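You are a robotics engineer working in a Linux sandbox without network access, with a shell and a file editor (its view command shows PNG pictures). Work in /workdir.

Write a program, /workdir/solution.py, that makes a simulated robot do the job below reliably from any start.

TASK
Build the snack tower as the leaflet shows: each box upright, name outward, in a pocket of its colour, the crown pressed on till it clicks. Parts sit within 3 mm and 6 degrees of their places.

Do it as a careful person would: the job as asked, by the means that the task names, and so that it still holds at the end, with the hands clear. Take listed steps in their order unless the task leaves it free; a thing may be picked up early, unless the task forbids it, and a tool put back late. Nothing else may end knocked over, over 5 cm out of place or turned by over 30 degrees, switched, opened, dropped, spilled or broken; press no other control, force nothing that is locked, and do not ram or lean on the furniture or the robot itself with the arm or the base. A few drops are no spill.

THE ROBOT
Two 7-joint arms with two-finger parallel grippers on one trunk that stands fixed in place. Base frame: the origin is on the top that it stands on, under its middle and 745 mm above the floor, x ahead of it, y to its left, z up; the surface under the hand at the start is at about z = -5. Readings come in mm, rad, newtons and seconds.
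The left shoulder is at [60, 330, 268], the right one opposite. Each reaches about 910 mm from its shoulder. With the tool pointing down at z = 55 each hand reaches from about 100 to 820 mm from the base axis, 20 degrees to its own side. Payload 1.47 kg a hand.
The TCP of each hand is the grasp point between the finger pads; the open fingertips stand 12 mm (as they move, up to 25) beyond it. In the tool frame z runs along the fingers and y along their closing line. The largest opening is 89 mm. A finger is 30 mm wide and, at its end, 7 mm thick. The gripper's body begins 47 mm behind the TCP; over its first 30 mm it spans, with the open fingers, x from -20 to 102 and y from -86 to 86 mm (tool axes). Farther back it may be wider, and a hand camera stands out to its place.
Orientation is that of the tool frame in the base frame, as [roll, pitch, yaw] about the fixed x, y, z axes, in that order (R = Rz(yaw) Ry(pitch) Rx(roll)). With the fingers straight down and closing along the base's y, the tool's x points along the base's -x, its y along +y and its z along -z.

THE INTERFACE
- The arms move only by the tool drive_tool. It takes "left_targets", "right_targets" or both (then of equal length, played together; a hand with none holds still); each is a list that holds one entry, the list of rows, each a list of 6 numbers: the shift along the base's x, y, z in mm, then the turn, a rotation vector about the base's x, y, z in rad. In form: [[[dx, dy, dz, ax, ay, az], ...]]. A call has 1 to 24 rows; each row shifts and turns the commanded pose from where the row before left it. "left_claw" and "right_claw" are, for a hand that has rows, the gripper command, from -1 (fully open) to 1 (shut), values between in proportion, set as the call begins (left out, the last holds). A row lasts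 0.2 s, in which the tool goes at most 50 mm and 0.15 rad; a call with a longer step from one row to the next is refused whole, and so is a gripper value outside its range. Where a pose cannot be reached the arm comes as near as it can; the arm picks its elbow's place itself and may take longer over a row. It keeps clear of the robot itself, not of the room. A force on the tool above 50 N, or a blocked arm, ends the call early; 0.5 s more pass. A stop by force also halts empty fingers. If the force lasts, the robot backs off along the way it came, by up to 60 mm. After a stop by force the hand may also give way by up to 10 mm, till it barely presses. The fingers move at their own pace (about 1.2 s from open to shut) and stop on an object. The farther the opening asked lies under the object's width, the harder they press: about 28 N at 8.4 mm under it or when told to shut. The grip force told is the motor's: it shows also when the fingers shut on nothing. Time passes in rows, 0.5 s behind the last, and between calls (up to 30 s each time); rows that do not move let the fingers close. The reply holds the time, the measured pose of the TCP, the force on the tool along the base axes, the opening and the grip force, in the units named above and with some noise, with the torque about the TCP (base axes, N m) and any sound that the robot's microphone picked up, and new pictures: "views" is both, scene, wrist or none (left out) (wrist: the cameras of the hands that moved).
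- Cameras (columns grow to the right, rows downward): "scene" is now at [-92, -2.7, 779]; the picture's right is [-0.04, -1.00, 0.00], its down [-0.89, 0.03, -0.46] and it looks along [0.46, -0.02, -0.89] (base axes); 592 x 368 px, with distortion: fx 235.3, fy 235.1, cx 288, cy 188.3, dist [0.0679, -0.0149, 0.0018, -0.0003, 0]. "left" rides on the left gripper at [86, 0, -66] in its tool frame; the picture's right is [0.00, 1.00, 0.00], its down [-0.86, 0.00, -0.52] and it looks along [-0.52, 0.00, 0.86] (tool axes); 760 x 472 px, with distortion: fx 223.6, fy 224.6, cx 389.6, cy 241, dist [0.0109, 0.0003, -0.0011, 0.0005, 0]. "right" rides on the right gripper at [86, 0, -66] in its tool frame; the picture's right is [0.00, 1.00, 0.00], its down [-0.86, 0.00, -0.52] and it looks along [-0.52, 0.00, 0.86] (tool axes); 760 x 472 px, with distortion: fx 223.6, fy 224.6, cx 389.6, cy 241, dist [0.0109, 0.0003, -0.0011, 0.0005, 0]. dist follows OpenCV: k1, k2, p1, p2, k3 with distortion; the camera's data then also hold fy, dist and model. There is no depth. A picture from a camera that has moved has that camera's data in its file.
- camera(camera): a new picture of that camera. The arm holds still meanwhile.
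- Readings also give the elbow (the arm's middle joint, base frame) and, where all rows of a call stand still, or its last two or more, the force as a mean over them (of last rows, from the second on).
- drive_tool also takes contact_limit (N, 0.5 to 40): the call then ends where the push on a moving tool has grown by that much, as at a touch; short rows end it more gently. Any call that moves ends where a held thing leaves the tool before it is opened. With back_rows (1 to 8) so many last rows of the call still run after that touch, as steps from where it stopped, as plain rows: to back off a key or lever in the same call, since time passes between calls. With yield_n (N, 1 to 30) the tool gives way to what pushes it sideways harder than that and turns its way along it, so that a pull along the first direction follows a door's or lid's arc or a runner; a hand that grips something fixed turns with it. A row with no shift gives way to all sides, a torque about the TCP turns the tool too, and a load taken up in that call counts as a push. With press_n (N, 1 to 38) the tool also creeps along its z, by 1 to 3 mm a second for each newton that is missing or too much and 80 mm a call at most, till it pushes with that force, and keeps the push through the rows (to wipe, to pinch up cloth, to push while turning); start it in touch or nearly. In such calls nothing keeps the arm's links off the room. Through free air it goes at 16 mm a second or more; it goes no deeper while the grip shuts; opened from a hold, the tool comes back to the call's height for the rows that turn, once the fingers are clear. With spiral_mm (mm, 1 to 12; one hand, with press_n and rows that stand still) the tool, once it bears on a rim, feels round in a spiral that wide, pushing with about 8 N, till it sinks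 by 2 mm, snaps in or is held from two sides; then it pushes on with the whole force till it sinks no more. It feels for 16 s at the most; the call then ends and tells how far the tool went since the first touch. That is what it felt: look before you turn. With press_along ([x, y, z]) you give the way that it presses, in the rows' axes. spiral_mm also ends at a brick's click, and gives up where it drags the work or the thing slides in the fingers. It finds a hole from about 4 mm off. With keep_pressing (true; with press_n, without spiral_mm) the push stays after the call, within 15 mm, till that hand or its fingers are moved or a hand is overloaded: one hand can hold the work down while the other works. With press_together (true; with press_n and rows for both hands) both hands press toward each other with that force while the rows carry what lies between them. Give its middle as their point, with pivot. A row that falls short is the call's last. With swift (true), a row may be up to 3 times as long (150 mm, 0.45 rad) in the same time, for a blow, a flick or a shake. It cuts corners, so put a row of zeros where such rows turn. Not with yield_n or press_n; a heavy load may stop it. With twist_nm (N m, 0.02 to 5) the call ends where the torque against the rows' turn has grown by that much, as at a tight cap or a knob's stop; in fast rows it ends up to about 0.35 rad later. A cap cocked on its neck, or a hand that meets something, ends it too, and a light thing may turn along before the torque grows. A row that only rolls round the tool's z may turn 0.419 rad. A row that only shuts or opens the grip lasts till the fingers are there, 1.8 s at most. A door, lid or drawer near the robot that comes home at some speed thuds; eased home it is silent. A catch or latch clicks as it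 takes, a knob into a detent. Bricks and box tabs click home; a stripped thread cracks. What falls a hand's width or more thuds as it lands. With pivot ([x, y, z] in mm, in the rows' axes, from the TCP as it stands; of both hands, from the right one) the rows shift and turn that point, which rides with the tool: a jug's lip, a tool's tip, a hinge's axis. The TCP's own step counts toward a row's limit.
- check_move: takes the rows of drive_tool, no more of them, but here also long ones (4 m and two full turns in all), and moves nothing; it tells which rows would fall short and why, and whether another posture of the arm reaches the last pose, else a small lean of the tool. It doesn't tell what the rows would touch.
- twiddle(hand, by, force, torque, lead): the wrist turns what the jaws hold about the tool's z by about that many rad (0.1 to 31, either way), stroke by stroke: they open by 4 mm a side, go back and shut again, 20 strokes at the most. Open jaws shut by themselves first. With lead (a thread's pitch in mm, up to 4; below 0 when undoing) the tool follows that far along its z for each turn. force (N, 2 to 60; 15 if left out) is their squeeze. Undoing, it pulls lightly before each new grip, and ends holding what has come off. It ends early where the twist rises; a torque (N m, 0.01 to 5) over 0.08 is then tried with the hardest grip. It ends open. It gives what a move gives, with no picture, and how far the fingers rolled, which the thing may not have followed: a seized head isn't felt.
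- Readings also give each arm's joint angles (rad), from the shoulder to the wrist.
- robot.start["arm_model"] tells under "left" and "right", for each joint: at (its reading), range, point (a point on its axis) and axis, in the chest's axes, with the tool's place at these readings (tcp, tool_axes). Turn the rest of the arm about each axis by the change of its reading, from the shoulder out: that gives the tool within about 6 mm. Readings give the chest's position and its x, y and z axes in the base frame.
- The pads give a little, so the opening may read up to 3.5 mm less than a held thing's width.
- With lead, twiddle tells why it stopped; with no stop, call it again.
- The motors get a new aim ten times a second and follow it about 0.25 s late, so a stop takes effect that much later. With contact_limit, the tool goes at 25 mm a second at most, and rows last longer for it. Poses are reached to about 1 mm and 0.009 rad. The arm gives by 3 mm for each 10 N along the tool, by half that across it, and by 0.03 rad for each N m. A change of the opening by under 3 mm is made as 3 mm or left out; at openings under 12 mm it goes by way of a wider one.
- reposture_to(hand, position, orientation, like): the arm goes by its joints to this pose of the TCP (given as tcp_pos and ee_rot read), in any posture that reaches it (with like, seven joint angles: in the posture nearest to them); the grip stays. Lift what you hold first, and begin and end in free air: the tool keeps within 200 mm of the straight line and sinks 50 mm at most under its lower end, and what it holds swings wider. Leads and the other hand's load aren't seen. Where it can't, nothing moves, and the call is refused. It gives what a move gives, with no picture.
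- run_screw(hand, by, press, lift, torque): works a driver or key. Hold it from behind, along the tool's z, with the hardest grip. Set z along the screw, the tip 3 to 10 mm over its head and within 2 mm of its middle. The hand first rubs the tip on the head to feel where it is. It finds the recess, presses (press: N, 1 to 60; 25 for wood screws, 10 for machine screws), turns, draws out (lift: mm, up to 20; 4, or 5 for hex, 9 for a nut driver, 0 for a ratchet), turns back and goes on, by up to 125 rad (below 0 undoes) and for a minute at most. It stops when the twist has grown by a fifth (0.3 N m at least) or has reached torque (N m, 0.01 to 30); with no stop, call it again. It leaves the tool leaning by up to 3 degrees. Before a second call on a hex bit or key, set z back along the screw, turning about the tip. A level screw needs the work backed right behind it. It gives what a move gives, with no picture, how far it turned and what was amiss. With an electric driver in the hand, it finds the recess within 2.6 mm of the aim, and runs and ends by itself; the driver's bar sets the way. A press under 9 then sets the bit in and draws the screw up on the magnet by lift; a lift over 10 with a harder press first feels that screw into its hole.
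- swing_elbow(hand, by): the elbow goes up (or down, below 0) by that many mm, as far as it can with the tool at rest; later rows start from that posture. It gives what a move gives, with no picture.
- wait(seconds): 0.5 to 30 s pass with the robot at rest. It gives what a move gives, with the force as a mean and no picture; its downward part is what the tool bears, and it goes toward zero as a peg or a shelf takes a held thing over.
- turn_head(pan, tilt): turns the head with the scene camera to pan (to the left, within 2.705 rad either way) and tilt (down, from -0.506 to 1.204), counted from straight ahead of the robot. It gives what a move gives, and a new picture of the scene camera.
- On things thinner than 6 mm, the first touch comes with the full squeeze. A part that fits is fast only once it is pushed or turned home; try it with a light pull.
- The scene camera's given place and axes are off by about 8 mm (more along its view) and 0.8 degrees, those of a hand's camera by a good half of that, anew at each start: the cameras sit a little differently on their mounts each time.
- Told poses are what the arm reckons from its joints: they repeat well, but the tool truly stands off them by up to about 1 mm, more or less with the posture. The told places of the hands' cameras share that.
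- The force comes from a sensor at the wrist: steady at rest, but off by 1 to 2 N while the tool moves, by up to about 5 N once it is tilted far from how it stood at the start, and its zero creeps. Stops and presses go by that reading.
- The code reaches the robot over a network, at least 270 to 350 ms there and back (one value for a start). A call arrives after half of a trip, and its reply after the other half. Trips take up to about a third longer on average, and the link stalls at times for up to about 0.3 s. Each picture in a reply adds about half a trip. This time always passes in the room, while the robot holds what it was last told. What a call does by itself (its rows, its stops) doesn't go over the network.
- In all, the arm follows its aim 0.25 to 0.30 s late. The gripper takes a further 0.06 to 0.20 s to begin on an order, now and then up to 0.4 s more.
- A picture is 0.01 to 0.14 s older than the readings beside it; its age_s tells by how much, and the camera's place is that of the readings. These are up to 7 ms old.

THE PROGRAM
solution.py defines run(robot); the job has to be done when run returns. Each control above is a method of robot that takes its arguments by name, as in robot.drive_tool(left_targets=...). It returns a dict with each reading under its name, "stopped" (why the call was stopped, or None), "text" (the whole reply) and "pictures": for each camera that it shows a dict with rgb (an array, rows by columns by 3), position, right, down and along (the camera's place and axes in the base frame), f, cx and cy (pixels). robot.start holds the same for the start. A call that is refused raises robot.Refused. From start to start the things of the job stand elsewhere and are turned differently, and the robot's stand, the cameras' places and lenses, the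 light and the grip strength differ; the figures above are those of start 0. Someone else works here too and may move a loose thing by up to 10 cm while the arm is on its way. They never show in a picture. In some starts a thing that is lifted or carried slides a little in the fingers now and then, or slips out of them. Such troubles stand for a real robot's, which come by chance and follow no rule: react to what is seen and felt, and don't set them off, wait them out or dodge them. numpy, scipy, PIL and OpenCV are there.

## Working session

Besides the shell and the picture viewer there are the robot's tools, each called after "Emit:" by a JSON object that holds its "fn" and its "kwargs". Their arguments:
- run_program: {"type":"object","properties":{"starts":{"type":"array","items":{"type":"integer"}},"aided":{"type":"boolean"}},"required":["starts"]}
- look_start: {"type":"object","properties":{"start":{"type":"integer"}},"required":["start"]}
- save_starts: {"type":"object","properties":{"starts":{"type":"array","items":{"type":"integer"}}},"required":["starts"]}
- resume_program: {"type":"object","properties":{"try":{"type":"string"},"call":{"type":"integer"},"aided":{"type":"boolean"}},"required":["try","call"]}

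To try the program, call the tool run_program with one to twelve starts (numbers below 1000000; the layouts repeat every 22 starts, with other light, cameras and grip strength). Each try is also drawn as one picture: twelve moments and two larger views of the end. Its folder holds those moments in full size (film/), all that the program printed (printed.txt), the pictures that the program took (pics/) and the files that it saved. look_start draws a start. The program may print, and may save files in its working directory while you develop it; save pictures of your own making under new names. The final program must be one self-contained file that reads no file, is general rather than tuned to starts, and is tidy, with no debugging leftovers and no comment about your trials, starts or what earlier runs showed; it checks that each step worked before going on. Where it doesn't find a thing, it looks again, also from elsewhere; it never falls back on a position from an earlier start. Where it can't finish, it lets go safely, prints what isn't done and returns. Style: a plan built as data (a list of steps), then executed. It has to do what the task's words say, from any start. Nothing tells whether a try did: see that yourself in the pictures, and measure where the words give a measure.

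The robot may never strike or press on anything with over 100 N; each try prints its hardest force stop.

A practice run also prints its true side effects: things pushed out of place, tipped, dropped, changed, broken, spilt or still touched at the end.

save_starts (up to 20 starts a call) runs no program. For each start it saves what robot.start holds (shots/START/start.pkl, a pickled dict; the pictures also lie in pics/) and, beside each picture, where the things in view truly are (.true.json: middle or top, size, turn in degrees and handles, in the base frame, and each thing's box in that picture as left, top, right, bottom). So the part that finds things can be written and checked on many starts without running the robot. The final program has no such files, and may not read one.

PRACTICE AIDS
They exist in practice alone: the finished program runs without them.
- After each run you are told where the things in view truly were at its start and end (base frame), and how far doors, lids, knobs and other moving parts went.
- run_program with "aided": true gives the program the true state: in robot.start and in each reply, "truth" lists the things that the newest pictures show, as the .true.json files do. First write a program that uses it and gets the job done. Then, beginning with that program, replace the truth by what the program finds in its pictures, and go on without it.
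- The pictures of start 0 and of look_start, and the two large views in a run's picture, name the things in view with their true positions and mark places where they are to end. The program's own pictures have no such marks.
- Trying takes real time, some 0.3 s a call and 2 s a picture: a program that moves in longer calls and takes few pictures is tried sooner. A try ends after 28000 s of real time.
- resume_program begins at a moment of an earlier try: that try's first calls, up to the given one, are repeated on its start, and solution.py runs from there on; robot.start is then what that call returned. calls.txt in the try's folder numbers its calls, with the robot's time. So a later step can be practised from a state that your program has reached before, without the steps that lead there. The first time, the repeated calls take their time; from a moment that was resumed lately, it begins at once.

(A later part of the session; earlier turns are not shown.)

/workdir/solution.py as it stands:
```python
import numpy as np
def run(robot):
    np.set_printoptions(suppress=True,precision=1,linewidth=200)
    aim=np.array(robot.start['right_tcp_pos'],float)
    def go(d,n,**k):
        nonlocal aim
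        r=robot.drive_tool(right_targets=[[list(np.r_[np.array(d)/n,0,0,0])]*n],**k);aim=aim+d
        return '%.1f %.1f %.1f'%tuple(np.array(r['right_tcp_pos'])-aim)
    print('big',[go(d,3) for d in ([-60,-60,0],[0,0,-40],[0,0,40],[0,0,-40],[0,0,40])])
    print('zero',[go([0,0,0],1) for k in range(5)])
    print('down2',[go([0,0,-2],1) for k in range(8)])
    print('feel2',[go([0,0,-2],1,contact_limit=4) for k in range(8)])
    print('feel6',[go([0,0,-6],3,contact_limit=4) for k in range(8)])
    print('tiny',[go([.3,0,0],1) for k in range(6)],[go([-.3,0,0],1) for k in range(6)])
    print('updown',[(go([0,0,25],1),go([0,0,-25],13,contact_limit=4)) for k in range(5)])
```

```bash
cd /workdir && ls -la src dev && cat build.sh && wc -l src/*
```

```text
dev:
total 6912
drwxr-xr-x 3 agent agent    4096 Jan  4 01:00 .
drwxr-xr-x 8 agent agent    4096 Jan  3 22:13 ..
-rw-r--r-- 1 agent agent     202 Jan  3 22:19 c0.pkl
-rw-r--r-- 1 agent agent   66738 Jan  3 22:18 cal.pkl
-rw-r--r-- 1 agent agent   66738 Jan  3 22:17 cal2.pkl
-rw-r--r-- 1 agent agent    1158 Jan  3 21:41 cam.py
-rw-r--r-- 1 agent agent    5733 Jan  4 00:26 d.py
-rw-r--r-- 1 agent agent    8887 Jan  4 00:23 e1.py
-rw-r--r-- 1 agent agent    1447 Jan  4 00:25 e2.py
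-rw-r--r-- 1 agent agent    2001 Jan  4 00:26 e3.py
-rw-r--r-- 1 agent agent    1127 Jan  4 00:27 e4.py
-rw-r--r-- 1 agent agent     400 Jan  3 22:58 ed.py
-rw-r--r-- 1 agent agent     757 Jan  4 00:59 err.py
-rw-r--r-- 1 agent agent    3443 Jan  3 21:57 ex.py
-rw-r--r-- 1 agent agent    1783 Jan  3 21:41 explib.py
-rw-r--r-- 1 agent agent 6624553 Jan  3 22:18 faces.pkl
-rw-r--r-- 1 agent agent     717 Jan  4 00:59 fin.py
-rw-r--r-- 1 agent agent    5210 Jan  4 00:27 hook.py
-rw-r--r-- 1 agent agent    1285 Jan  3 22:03 ik0.py
-rw-r--r-- 1 agent agent    1597 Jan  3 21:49 kin.py
-rw-r--r-- 1 agent agent     904 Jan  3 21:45 m1.py
-rw-r--r-- 1 agent agent    1435 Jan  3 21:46 m2.py
-rw-r--r-- 1 agent agent    1936 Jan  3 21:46 m3.py
-rw-r--r-- 1 agent agent    1089 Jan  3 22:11 m4.py
-rw-r--r-- 1 agent agent     693 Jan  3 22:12 m5.py
-rw-r--r-- 1 agent agent    3407 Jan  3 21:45 meas.py
-rw-r--r-- 1 agent agent     783 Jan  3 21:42 mont.py
-rw-r--r-- 1 agent agent    1869 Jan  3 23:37 p1.py
-rw-r--r-- 1 agent agent   99120 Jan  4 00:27 sol.py
drwxr-xr-x 2 agent agent    4096 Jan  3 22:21 surv
-rw-r--r-- 1 agent agent     719 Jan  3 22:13 t1.py
-rw-r--r-- 1 agent agent    1294 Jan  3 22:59 t10.py
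-rw-r--r-- 1 agent agent     822 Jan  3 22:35 t11.py
-rw-r--r-- 1 agent agent     932 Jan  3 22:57 t12.py
-rw-r--r-- 1 agent agent    1344 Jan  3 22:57 t13.py
-rw-r--r-- 1 agent agent    1198 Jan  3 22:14 t2.py
-rw-r--r-- 1 agent agent     347 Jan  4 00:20 t20.py
-rw-r--r-- 1 agent agent    1549 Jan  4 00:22 t21.py
-rw-r--r-- 1 agent agent    1373 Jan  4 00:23 t22.py
-rw-r--r-- 1 agent agent     841 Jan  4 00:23 t23.py
-rw-r--r-- 1 agent agent     650 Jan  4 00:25 t24.py
-rw-r--r-- 1 agent agent    2512 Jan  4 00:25 t25.py
-rw-r--r-- 1 agent agent    1112 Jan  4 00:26 t26.py
-rw-r--r-- 1 agent agent     308 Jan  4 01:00 t27.py
-rw-r--r-- 1 agent agent    1701 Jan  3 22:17 t3.py
-rw-r--r-- 1 agent agent    1704 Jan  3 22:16 t4.py
-rw-r--r-- 1 agent agent     786 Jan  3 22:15 t5.py
-rw-r--r-- 1 agent agent    1358 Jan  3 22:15 t6.py
-rw-r--r-- 1 agent agent    1952 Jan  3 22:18 t7.py
-rw-r--r-- 1 agent agent    1255 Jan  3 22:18 t8.py
-rw-r--r-- 1 agent agent    1998 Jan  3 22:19 t9.py

src:
total 136
drwxr-xr-x 2 agent agent  4096 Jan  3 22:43 .
drwxr-xr-x 8 agent agent  4096 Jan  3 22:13 ..
-rw-r--r-- 1 agent agent   746 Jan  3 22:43 00_head.py
-rw-r--r-- 1 agent agent  1340 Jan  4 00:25 05_plan.py
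-rw-r--r-- 1 agent agent  2366 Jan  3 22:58 10_math.py
-rw-r--r-- 1 agent agent 12329 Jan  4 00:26 20_shapes.py
-rw-r--r-- 1 agent agent  5741 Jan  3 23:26 25_kinematics.py
-rw-r--r-- 1 agent agent 11419 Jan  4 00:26 30_views.py
-rw-r--r-- 1 agent agent  2848 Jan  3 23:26 35_calib.py
-rw-r--r-- 1 agent agent  3776 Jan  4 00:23 37_colour.py
-rw-r--r-- 1 agent agent  4776 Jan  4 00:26 40_kinds.py
-rw-r--r-- 1 agent agent  2774 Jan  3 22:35 48_stereo.py
-rw-r--r-- 1 agent agent 16491 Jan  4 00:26 50_scene.py
-rw-r--r-- 1 agent agent 13010 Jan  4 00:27 60_planner.py
-rw-r--r-- 1 agent agent  6081 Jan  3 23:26 70_arms.py
-rw-r--r-- 1 agent agent 15423 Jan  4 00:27 80_builder.py
#!/bin/bash
cd /workdir; cat src/*.py > dev/sol.py
if [ "$1" = final ]; then cp dev/sol.py solution.py; elif [ -n "$1" ]; then cat dev/sol.py "$@" > solution.py; fi
   18 src/00_head.py
   29 src/05_plan.py
   83 src/10_math.py
  285 src/20_shapes.py
  110 src/25_kinematics.py
  221 src/30_views.py
   56 src/35_calib.py
   80 src/37_colour.py
   92 src/40_kinds.py
   48 src/48_stereo.py
  324 src/50_scene.py
  253 src/60_planner.py
  149 src/70_arms.py
  354 src/80_builder.py
 2102 total
```

```bash
cd /workdir && cat src/00* src/05* src/10* src/20*
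```

```text
"""Builds the snack tower of the leaflet with the two arms and their hand cameras.

The job is the list PLAN.  For each step the part is found in the pictures, a grip is chosen
that works both where it stands and where it belongs, and the result is checked by sight.
Lengths are in mm, angles in rad and poses are 4x4 matrices.  A part's own frame has its
origin under its middle, z up and its front (name, bow, sign) towards -y.
"""
from collections import namedtuple
from contextlib import contextmanager, suppress
from copy import copy
from functools import cached_property, lru_cache
from itertools import chain, product

import cv2
import numpy as np
from scipy.spatial import Delaunay, cKDTree
from scipy.spatial.transform import Rotation



# ---------------------------------------------------------------- the job

# A seat lies at a radius and height from the part named by "on", at each of the turns (degrees)
# from the front of the part named by "facing"; the part "sighted_by" shows where that is.
Step = namedtuple("Step", "action part on facing sighted_by radius height turns",
                  defaults=(None,) * 6)
Seat = namedtuple("Seat", "step turned")
QUARTERS = (0, 90, 180, 270)
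PLAN = [
    Step("survey", "table"),
    Step("stand", "base"),
    Step("fit", "drum", "base", "base", "base", 0, 14, QUARTERS),
    Step("fit", "yellow box", "base", "base", "base", 68, 14, QUARTERS),
    Step("fit", "green box", "base", "base", "base", 68, 14, (45, 135, 225, 315)),
    Step("inspect", "base"),
    Step("fit", "large hoop", "base", "base", "base", 0, 30, (0,)),
    Step("centre", "large hoop"),
    Step("fit", "tier", "drum", "base", "base", 0, 79, QUARTERS),
    Step("fit", "purple box", "tier", "tier", "tier", 37, 5, QUARTERS),
    Step("inspect", "tier"),
    Step("fit", "small hoop", "tier", "base", "tier", 0, 18.4, (0,)),
    Step("centre", "small hoop"),
    Step("fit", "crown", "tier", "base", "tier", 0, 72, QUARTERS),
    Step("press", "crown"),
    Step("fit", "topper", "crown", "base", "crown", 0, 14, (0,)),
    Step("inspect", "crown"),
]

# ---------------------------------------------------------------- geometry

X, Y, Z = np.eye(3)
DEG = np.pi / 180
CHANCE = np.random.default_rng(0)
inverse = np.linalg.inv


def length(vectors):
    return np.linalg.norm(vectors, axis=-1)


def unit(vectors):
    return vectors / np.maximum(length(vectors), 1e-9)[..., None]


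def turn(axis, angle):
    """Rotation matrices about axis 0, 1 or 2."""
    angle = np.asarray(angle, float)
    i, j = (axis + 1) % 3, (axis + 2) % 3
    matrix = np.zeros(angle.shape + (3, 3))
    matrix[..., axis, axis] = 1
    matrix[..., i, i] = matrix[..., j, j] = np.cos(angle)
    matrix[..., j, i] = np.sin(angle)
    matrix[..., i, j] = -matrix[..., j, i]
    return matrix


def frame(shift=(0, 0, 0), rotation=np.eye(3)):
    shift = np.asarray(shift, float)
    pose = np.zeros(np.broadcast_shapes(shift.shape[:-1], rotation.shape[:-2]) + (4, 4))
    pose[..., :3, :3], pose[..., :3, 3], pose[..., 3, 3] = rotation, shift, 1
    return pose


def spin(angle):
    return frame(rotation=turn(2, angle))


def rotated(pose, vectors):
    return vectors @ np.swapaxes(pose[..., :3, :3], -1, -2)


def carried(pose, points):
    return rotated(pose, np.atleast_2d(points)) + pose[..., None, :3, 3]


def nudged(pose, twist):
    """The pose shifted by twist[:3] and turned by twist[3:] about its origin, in outer axes."""
    twist = np.array(twist, float)
    rotation = Rotation.from_rotvec(twist[..., 3:]).as_matrix()
    return frame(pose[:3, 3] + twist[..., :3], rotation @ pose[:3, :3])


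def twist_between(start, end):
    rotation = Rotation.from_matrix(end[:3, :3] @ start[:3, :3].T)
    return np.r_[end[:3, 3] - start[:3, 3], rotation.as_rotvec()]


def apart(first, second):
    """Distance and angle between two poses."""
    twist = twist_between(first, second)
    return length(twist[:3]), length(twist[3:])


def is_near(first, second, distance, degrees):
    return np.all(np.less(apart(first, second), (distance, degrees * DEG)))


def spread(span, pitch):
    """Evenly spaced fractions of a span, about one pitch apart."""
    count = max(1, round(span / pitch))
    return (np.arange(count) + 0.5) / count


def lattice(*axes):
    return np.stack(np.meshgrid(*axes, indexing="ij"), -1).reshape(-1, len(axes))



def gridded(points, pitch):
    return np.unique(np.round(points / pitch), axis=0) * pitch

# ---------------------------------------------------------------- shapes of the parts

(UNSEEN, PALE, OTHER, YELLOW, GREEN, LILAC, VIOLET, PINK, MAGENTA, WOOD, GLARE,
 GOLD, LABEL, BARE, ANY) = range(15)


class Shape:
    """A rigid thing as coloured patches, edges and the solids that hide what is behind it.

    A patch is its middle, its area vector and its colour.  An edge point is its place, its
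    direction and two normals, if any: of a surface that must be seen edge-on for it to be an
    outline, and of one that must face away.
    """

    def __init__(self, pitch=5):
        self.pitch = pitch
        self.patches, self.edges = np.zeros((0, 7)), np.zeros((0, 12))
        self.blocks, self.rounds = [], []

    def add_patches(self, points, areas, colour):
        areas = np.broadcast_to(areas, points.shape)
        self.patches = np.r_[self.patches, np.c_[points, areas, np.full(len(points), colour)]]

    def add_edges(self, points, ways, edge_on=0, averted=0):
        self.edges = np.r_[self.edges, np.hstack(np.broadcast_arrays(points, ways, edge_on, averted))]

    def line(self, start, end, pitch=4):
        way = np.subtract(end, start)
        self.add_edges(start + (0.08 + 0.84 * spread(length(way), pitch))[:, None] * way, unit(way))

    def circle(self, radius, height, wall=0, grazing=0.0):
        """With wall 1 or -1 it counts only where the wall outside or inside it faces away,
        or is seen from above at less than the grazing angle."""
        axes = turn(2, 2 * np.pi * spread(10 * np.sqrt(radius), 1))
        self.add_edges(radius * axes[..., 0] + height * Z, axes[..., 1],
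                       averted=wall * axes[..., 0] - grazing * Z)

    def rectangle(self, middle, u, v, pitch=4):
        corners = middle + np.array([u + v, v - u, -u - v, u - v])
        for k in range(4):
            self.line(corners[k - 1], corners[k], pitch)

    def face(self, middle, u, v, colour):
        """A flat patchwork with half sides u and v that faces along u x v."""
        steps = 2 * lattice(*(spread(2 * length(half), self.pitch) for half in (u, v))) - 1
        self.add_patches(middle + steps @ [u, v], 4 * np.cross(u, v) / len(steps), colour)

    def block(self, low, high, colour, edged=True):
        middle, half = np.add(low, high) / 2, np.diag(np.subtract(high, low) / 2)
        self.blocks.append((low, high))
        for k in range(3):
            u, v, w = half[k - 2], half[k - 1], half[k]
            self.face(middle + w, u, v, colour)
            self.face(middle - w, v, u, colour)
            for corner in (u + v, v - u, -u - v, u - v) if edged else ():
                self.line(middle + corner - w, middle + corner + w, np.sqrt(length(w) / 2))

    def lathe(self, profile, colour):
        """A surface of revolution; its profile (radius, height) runs from foot to top."""
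        for (r0, z0), (r1, z1) in zip(profile, profile[1:]):
            fractions = spread(np.hypot(r1 - r0, z1 - z0), self.pitch)
            for fraction in fractions:
                radius, height = r0 + fraction * (r1 - r0), z0 + fraction * (z1 - z0)
                out = turn(2, 2 * np.pi * spread(2 * np.pi * radius, self.pitch))[..., 0]
                share = 2 * np.pi * radius / len(out) / len(fractions)
                self.add_patches(radius * out + height * Z,
                                 share * ((z1 - z0) * out - (r1 - r0) * Z), colour)

    def rod(self, radius, foot, top, colour):
        self.lathe([(radius, foot), (radius, top)], colour)
        self.rounds.append((radius, foot, top, False))
        out = turn(2, 2 * np.pi * spread(72, 1))[..., 0]
        for height in foot + (top - foot) * spread(top - foot, self.pitch):
            self.add_edges(radius * out + height * Z, Z, edge_on=out)

    @cached_property
    def points(self):
        return self.patches[self.patches[:, 6] != BARE, :3]

    @cached_property
    def tree(self):
        return cKDTree(self.points)

    @cached_property
    def beads(self):
        """Some of the points, as balls of no size."""
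        points = CHANCE.permutation(self.points)[:200]
        return np.c_[points, np.zeros(len(points))]

    def edges_along(self, way):
        """The shape with only those edges that run one way."""
        shape = copy(self)
        shape.edges = self.edges[abs(self.edges[:, 3:6] @ way) > 0.9]
        return shape

    def narrowed(self, share):
        """The shape with its edges drawn together along x."""
        shape = copy(self)
        shape.edges, shape.rounds = self.edges * np.r_[share, np.ones(11)], []
        return shape

    def hides(self, points, eye, grown):
        """Which points the solids, grown by so much, hide from the eye (all in own frame)."""
        rays = eye - points + 1e-7
        hidden = np.zeros(len(points), bool)
        for low, high in self.blocks:
            a, b = (np.subtract(low, grown) - points) / rays, (np.add(high, grown) - points) / rays
            near, far = np.minimum(a, b).max(1), np.maximum(a, b).min(1)
            hidden |= np.maximum(near, 0) < np.minimum(far, 1)
        flat = (rays[:, :2] ** 2).sum(1)
        nearest = -(points[:, :2] * rays[:, :2]).sum(1) / flat
        for radius, foot, top, hollow in self.rounds:
            radius = radius if hollow else radius + grown
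            square = nearest ** 2 - ((points[:, :2] ** 2).sum(1) - radius ** 2) / flat
            half = np.sqrt(np.maximum(square, 0))
            a, b = ((level - points[:, 2]) / rays[:, 2] for level in (foot - grown, top + grown))
            near, far = np.minimum(a, b).clip(0, 1), np.maximum(a, b).clip(0, 1)
            if hollow:
                hit = np.any([(near < t) & (t < far) for t in (nearest - half, nearest + half)], 0)
            else:
                hit = np.maximum(near, nearest - half) < np.minimum(far, nearest + half)
            hidden |= hit & (square > 0)
        return hidden


class Assembly(Shape):
    """Parts that have been fitted together, as one shape in the frame of the first."""

    def __init__(self, parts):
        super().__init__()
        self.members = [(part.shape, inverse(parts[0].pose) @ part.pose) for part in parts]
        for shape, pose in self.members:
            self.add_patches(carried(pose, shape.patches[:, :3]),
                             rotated(pose, shape.patches[:, 3:6]), shape.patches[:, 6])
            self.add_edges(carried(pose, shape.edges[:, :3]),
                           *(rotated(pose, shape.edges[:, k:k + 3]) for k in (3, 6, 9)))

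    def hides(self, points, eye, grown):
        return np.any([shape.hides(carried(inverse(pose), points), carried(inverse(pose), eye), grown)
                       for shape, pose in self.members], 0)


def add_pockets(shape, colours, radius, floor, top):
    for k, colour in enumerate(colours):
        along, inward, _ = turn(2, 2 * np.pi * k / len(colours)).T
        middle = -radius * inward
        offsets = shape.patches[:, :3] - middle
        inside = (abs(offsets @ along) < 23) & (abs(offsets @ inward) < 11)
        shape.patches[inside, 6] = ANY
        shape.rectangle(middle + top * Z, 22.4 * along, 10.4 * inward, 6)
        shape.face(middle + floor * Z, 22 * along, 10 * inward, colour)


def base_shape():
    shape = Shape()
    shape.lathe([(95, 0), (95, 14), (88.5, 14)], GOLD)
    shape.lathe([(88.5, 14), (88.5, 30), (55.4, 30)], PALE)
    shape.lathe([(50, 14), (12, 14)], GOLD)
    shape.block((-7, -7, 14), (7, 7, 28), ANY, edged=False)
    add_pockets(shape, (YELLOW, GREEN) * 4, 68, 14, 30)
    shape.circle(88.5, 30)
    shape.circle(55.4, 30)
    shape.rounds.append((88.5, 0, 30, False))
    return shape


def drum_shape():
    shape = Shape()
    shape.lathe([(10, 0), (28, 0)], PINK)
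    shape.rod(28, 0, 79, PINK)
    shape.lathe([(28, 79), (10, 79)], PINK)
    shape.block((-7, -7, 79), (7, 7, 92.3), ANY)
    shape.rectangle(92.3 * Z, 7 * X, 7 * Y, 2)
    shape.circle(28, 79)
    shape.circle(28, 0.5)
    return shape


def tier_shape():
    shape = Shape()
    shape.lathe([(12, 0), (61, 0), (61, 6)], GOLD)
    shape.lathe([(61, 6), (61, 18.4), (24.7, 18.4)], PALE)
    shape.lathe([(24, 6), (13, 6)], GOLD)
    shape.rod(12, 15, 72, ANY)
    shape.lathe([(12, 72), (4, 72), (4, 82)], ANY)
    add_pockets(shape, (LILAC,) * 4, 37, 6, 18.4)
    for radius, height in ((61, 18.4), (24.7, 18.4), (12, 72)):
        shape.circle(radius, height)
    shape.rounds.append((61, 0, 18.4, False))
    return shape


def box_shape(colour, height):
    """A snack box: two biscuits and a stripe in front, a label and a bar code behind."""
    shape = Shape(pitch=3)
    shape.block((-20.8, -8.85, 0.1), (20.8, 8.85, height - 0.2), colour)
    x, y, z = shape.patches[:, :3].T
    for half, low, high in ((16.5, 0.45, 0.95), (15, 0.1, 0.36)):
        shape.patches[(y > 8.8) & (abs(x) < half) & (z > low * height) & (z < high * height),
                      6] = LABEL
        shape.rectangle(9 * Y + (low + high) / 2 * height * Z, half * X,
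                        (high - low) / 2 * height * Z, 8)
    shape.patches[(y < -8.8) & (np.hypot(abs(x) - 9.3, z - 0.54 * height) < 6.7), 6] = WOOD
    for level in (0.35, 0.39):
        shape.line((-21, -9, level * height), (21, -9, level * height), 6)
    return shape


def hoop_shape(radius, top, bow):
    """A band with a fan of loops, the bow, which reaches so far from its knot."""
    shape, inner = Shape(), radius - 2
    shape.lathe([(radius, 0.5), (radius, top), (inner, top), (inner, 0.5)], VIOLET)
    for ring in ((radius, top, 1, 0.4), (inner, top, -1, 0.4), (radius, 0.5, -1), (inner, 0.5, 1)):
        shape.circle(*ring)
    shape.rounds.append((radius - 1, 2, top, True))
    for half, low, high in ((0.95, 0.3, 1.05), (0.55, 1.05, 1.35)):
        shape.block((-half * bow, -radius - 11, low * bow), (half * bow, -radius - 2, high * bow),
                    VIOLET, edged=False)
    return shape


def crown_shape():
    shape = Shape()
    shape.lathe([(5, 0), (14, 0)], MAGENTA)
    shape.lathe([(14, 0), (17.5, 6), (19.3, 14), (18, 22), (14, 28.6), (3.2, 30.7)], MAGENTA)
    for ring in ((3.2, 30.7), (14, 28.6)):
        shape.circle(*ring)
    shape.rounds += [(18, 5, 22, False), (14, 0, 28.6, False)]
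    return shape


def holder_shape():
    shape = Shape()
    shape.block((-25, -25, 0), (25, 25, 12), WOOD)
    shape.block((-4.5, -4.5, 12), (4.5, 4.5, 32), ANY, edged=False)
    shape.lathe([(52, 0), (44, 0)], BARE)
    return shape


def topper_shape():
    """A stick, its tip at the origin, with a sign of twelve lobes in front of it."""
    shape = Shape(pitch=3)
    shape.rod(2, 0, 75, ANY)
    for height in (0, 75):
        shape.circle(2, height)
    centre = 69.5 * Z - 2.5 * Y
    disc = lattice(np.arange(-26, 27, 4), [0], np.arange(-26, 27, 4))
    shape.add_patches(centre + disc[length(disc) < 24], -16 * Y, MAGENTA)
    shape.add_patches(centre + disc[length(disc) < 27], 16 * Y, PALE)
    for lobe in 2 * np.pi * spread(12, 1):
        axes = turn(1, lobe + np.array([-0.7, 0, 0.7]))
        for radius in (6.8, 4.8):
            points = centre + 20.7 * turn(1, lobe)[:, 0] + radius * axes[..., 0]
            shape.add_edges(points, axes[..., 2])
    for wide, high in ((24, 11), (19, 19), (11, 24)):
        shape.blocks.append((centre - (wide, 0.8, high), centre + (wide, 0.8, high)))
    return shape


def tip_reach(gap):
    """How far the fingertips stand beyond the TCP."""
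    return np.interp(gap, (0, 15, 30, 45, 60, 75, 89), (25, 25.6, 25.3, 24, 21.6, 17.6, 12))


@lru_cache(maxsize=None)
def hand_shape(gap):
    shape, tip, half = Shape(), tip_reach(gap), gap / 2
    shape.blocks.append(((-30, -54, -160), (27, 54, -47)))
    for side in (-1, 1):
        for inner, outer, back, front in ((0, 7, 10, 0), (0, 13, 50, 10), (0, 30, 70, 44),
                                          (-8, 52, 95, 56)):
            y0, y1 = sorted((side * (half + inner), side * (half + outer)))
            shape.blocks.append(((-15, y0, tip - back), (15, y1, tip - front)))
    return shape


def fingertip_shape():
    """The inner outlines of the wide open fingers, as their own camera sees them."""
    shape = Shape()
    for y in (-44.5, 44.5):
        shape.line((-14.5, y, -20), (-14.5, y, 8), 2)
        shape.line((-12, y, 11), (12, y, 11), 2)
    return shape
```

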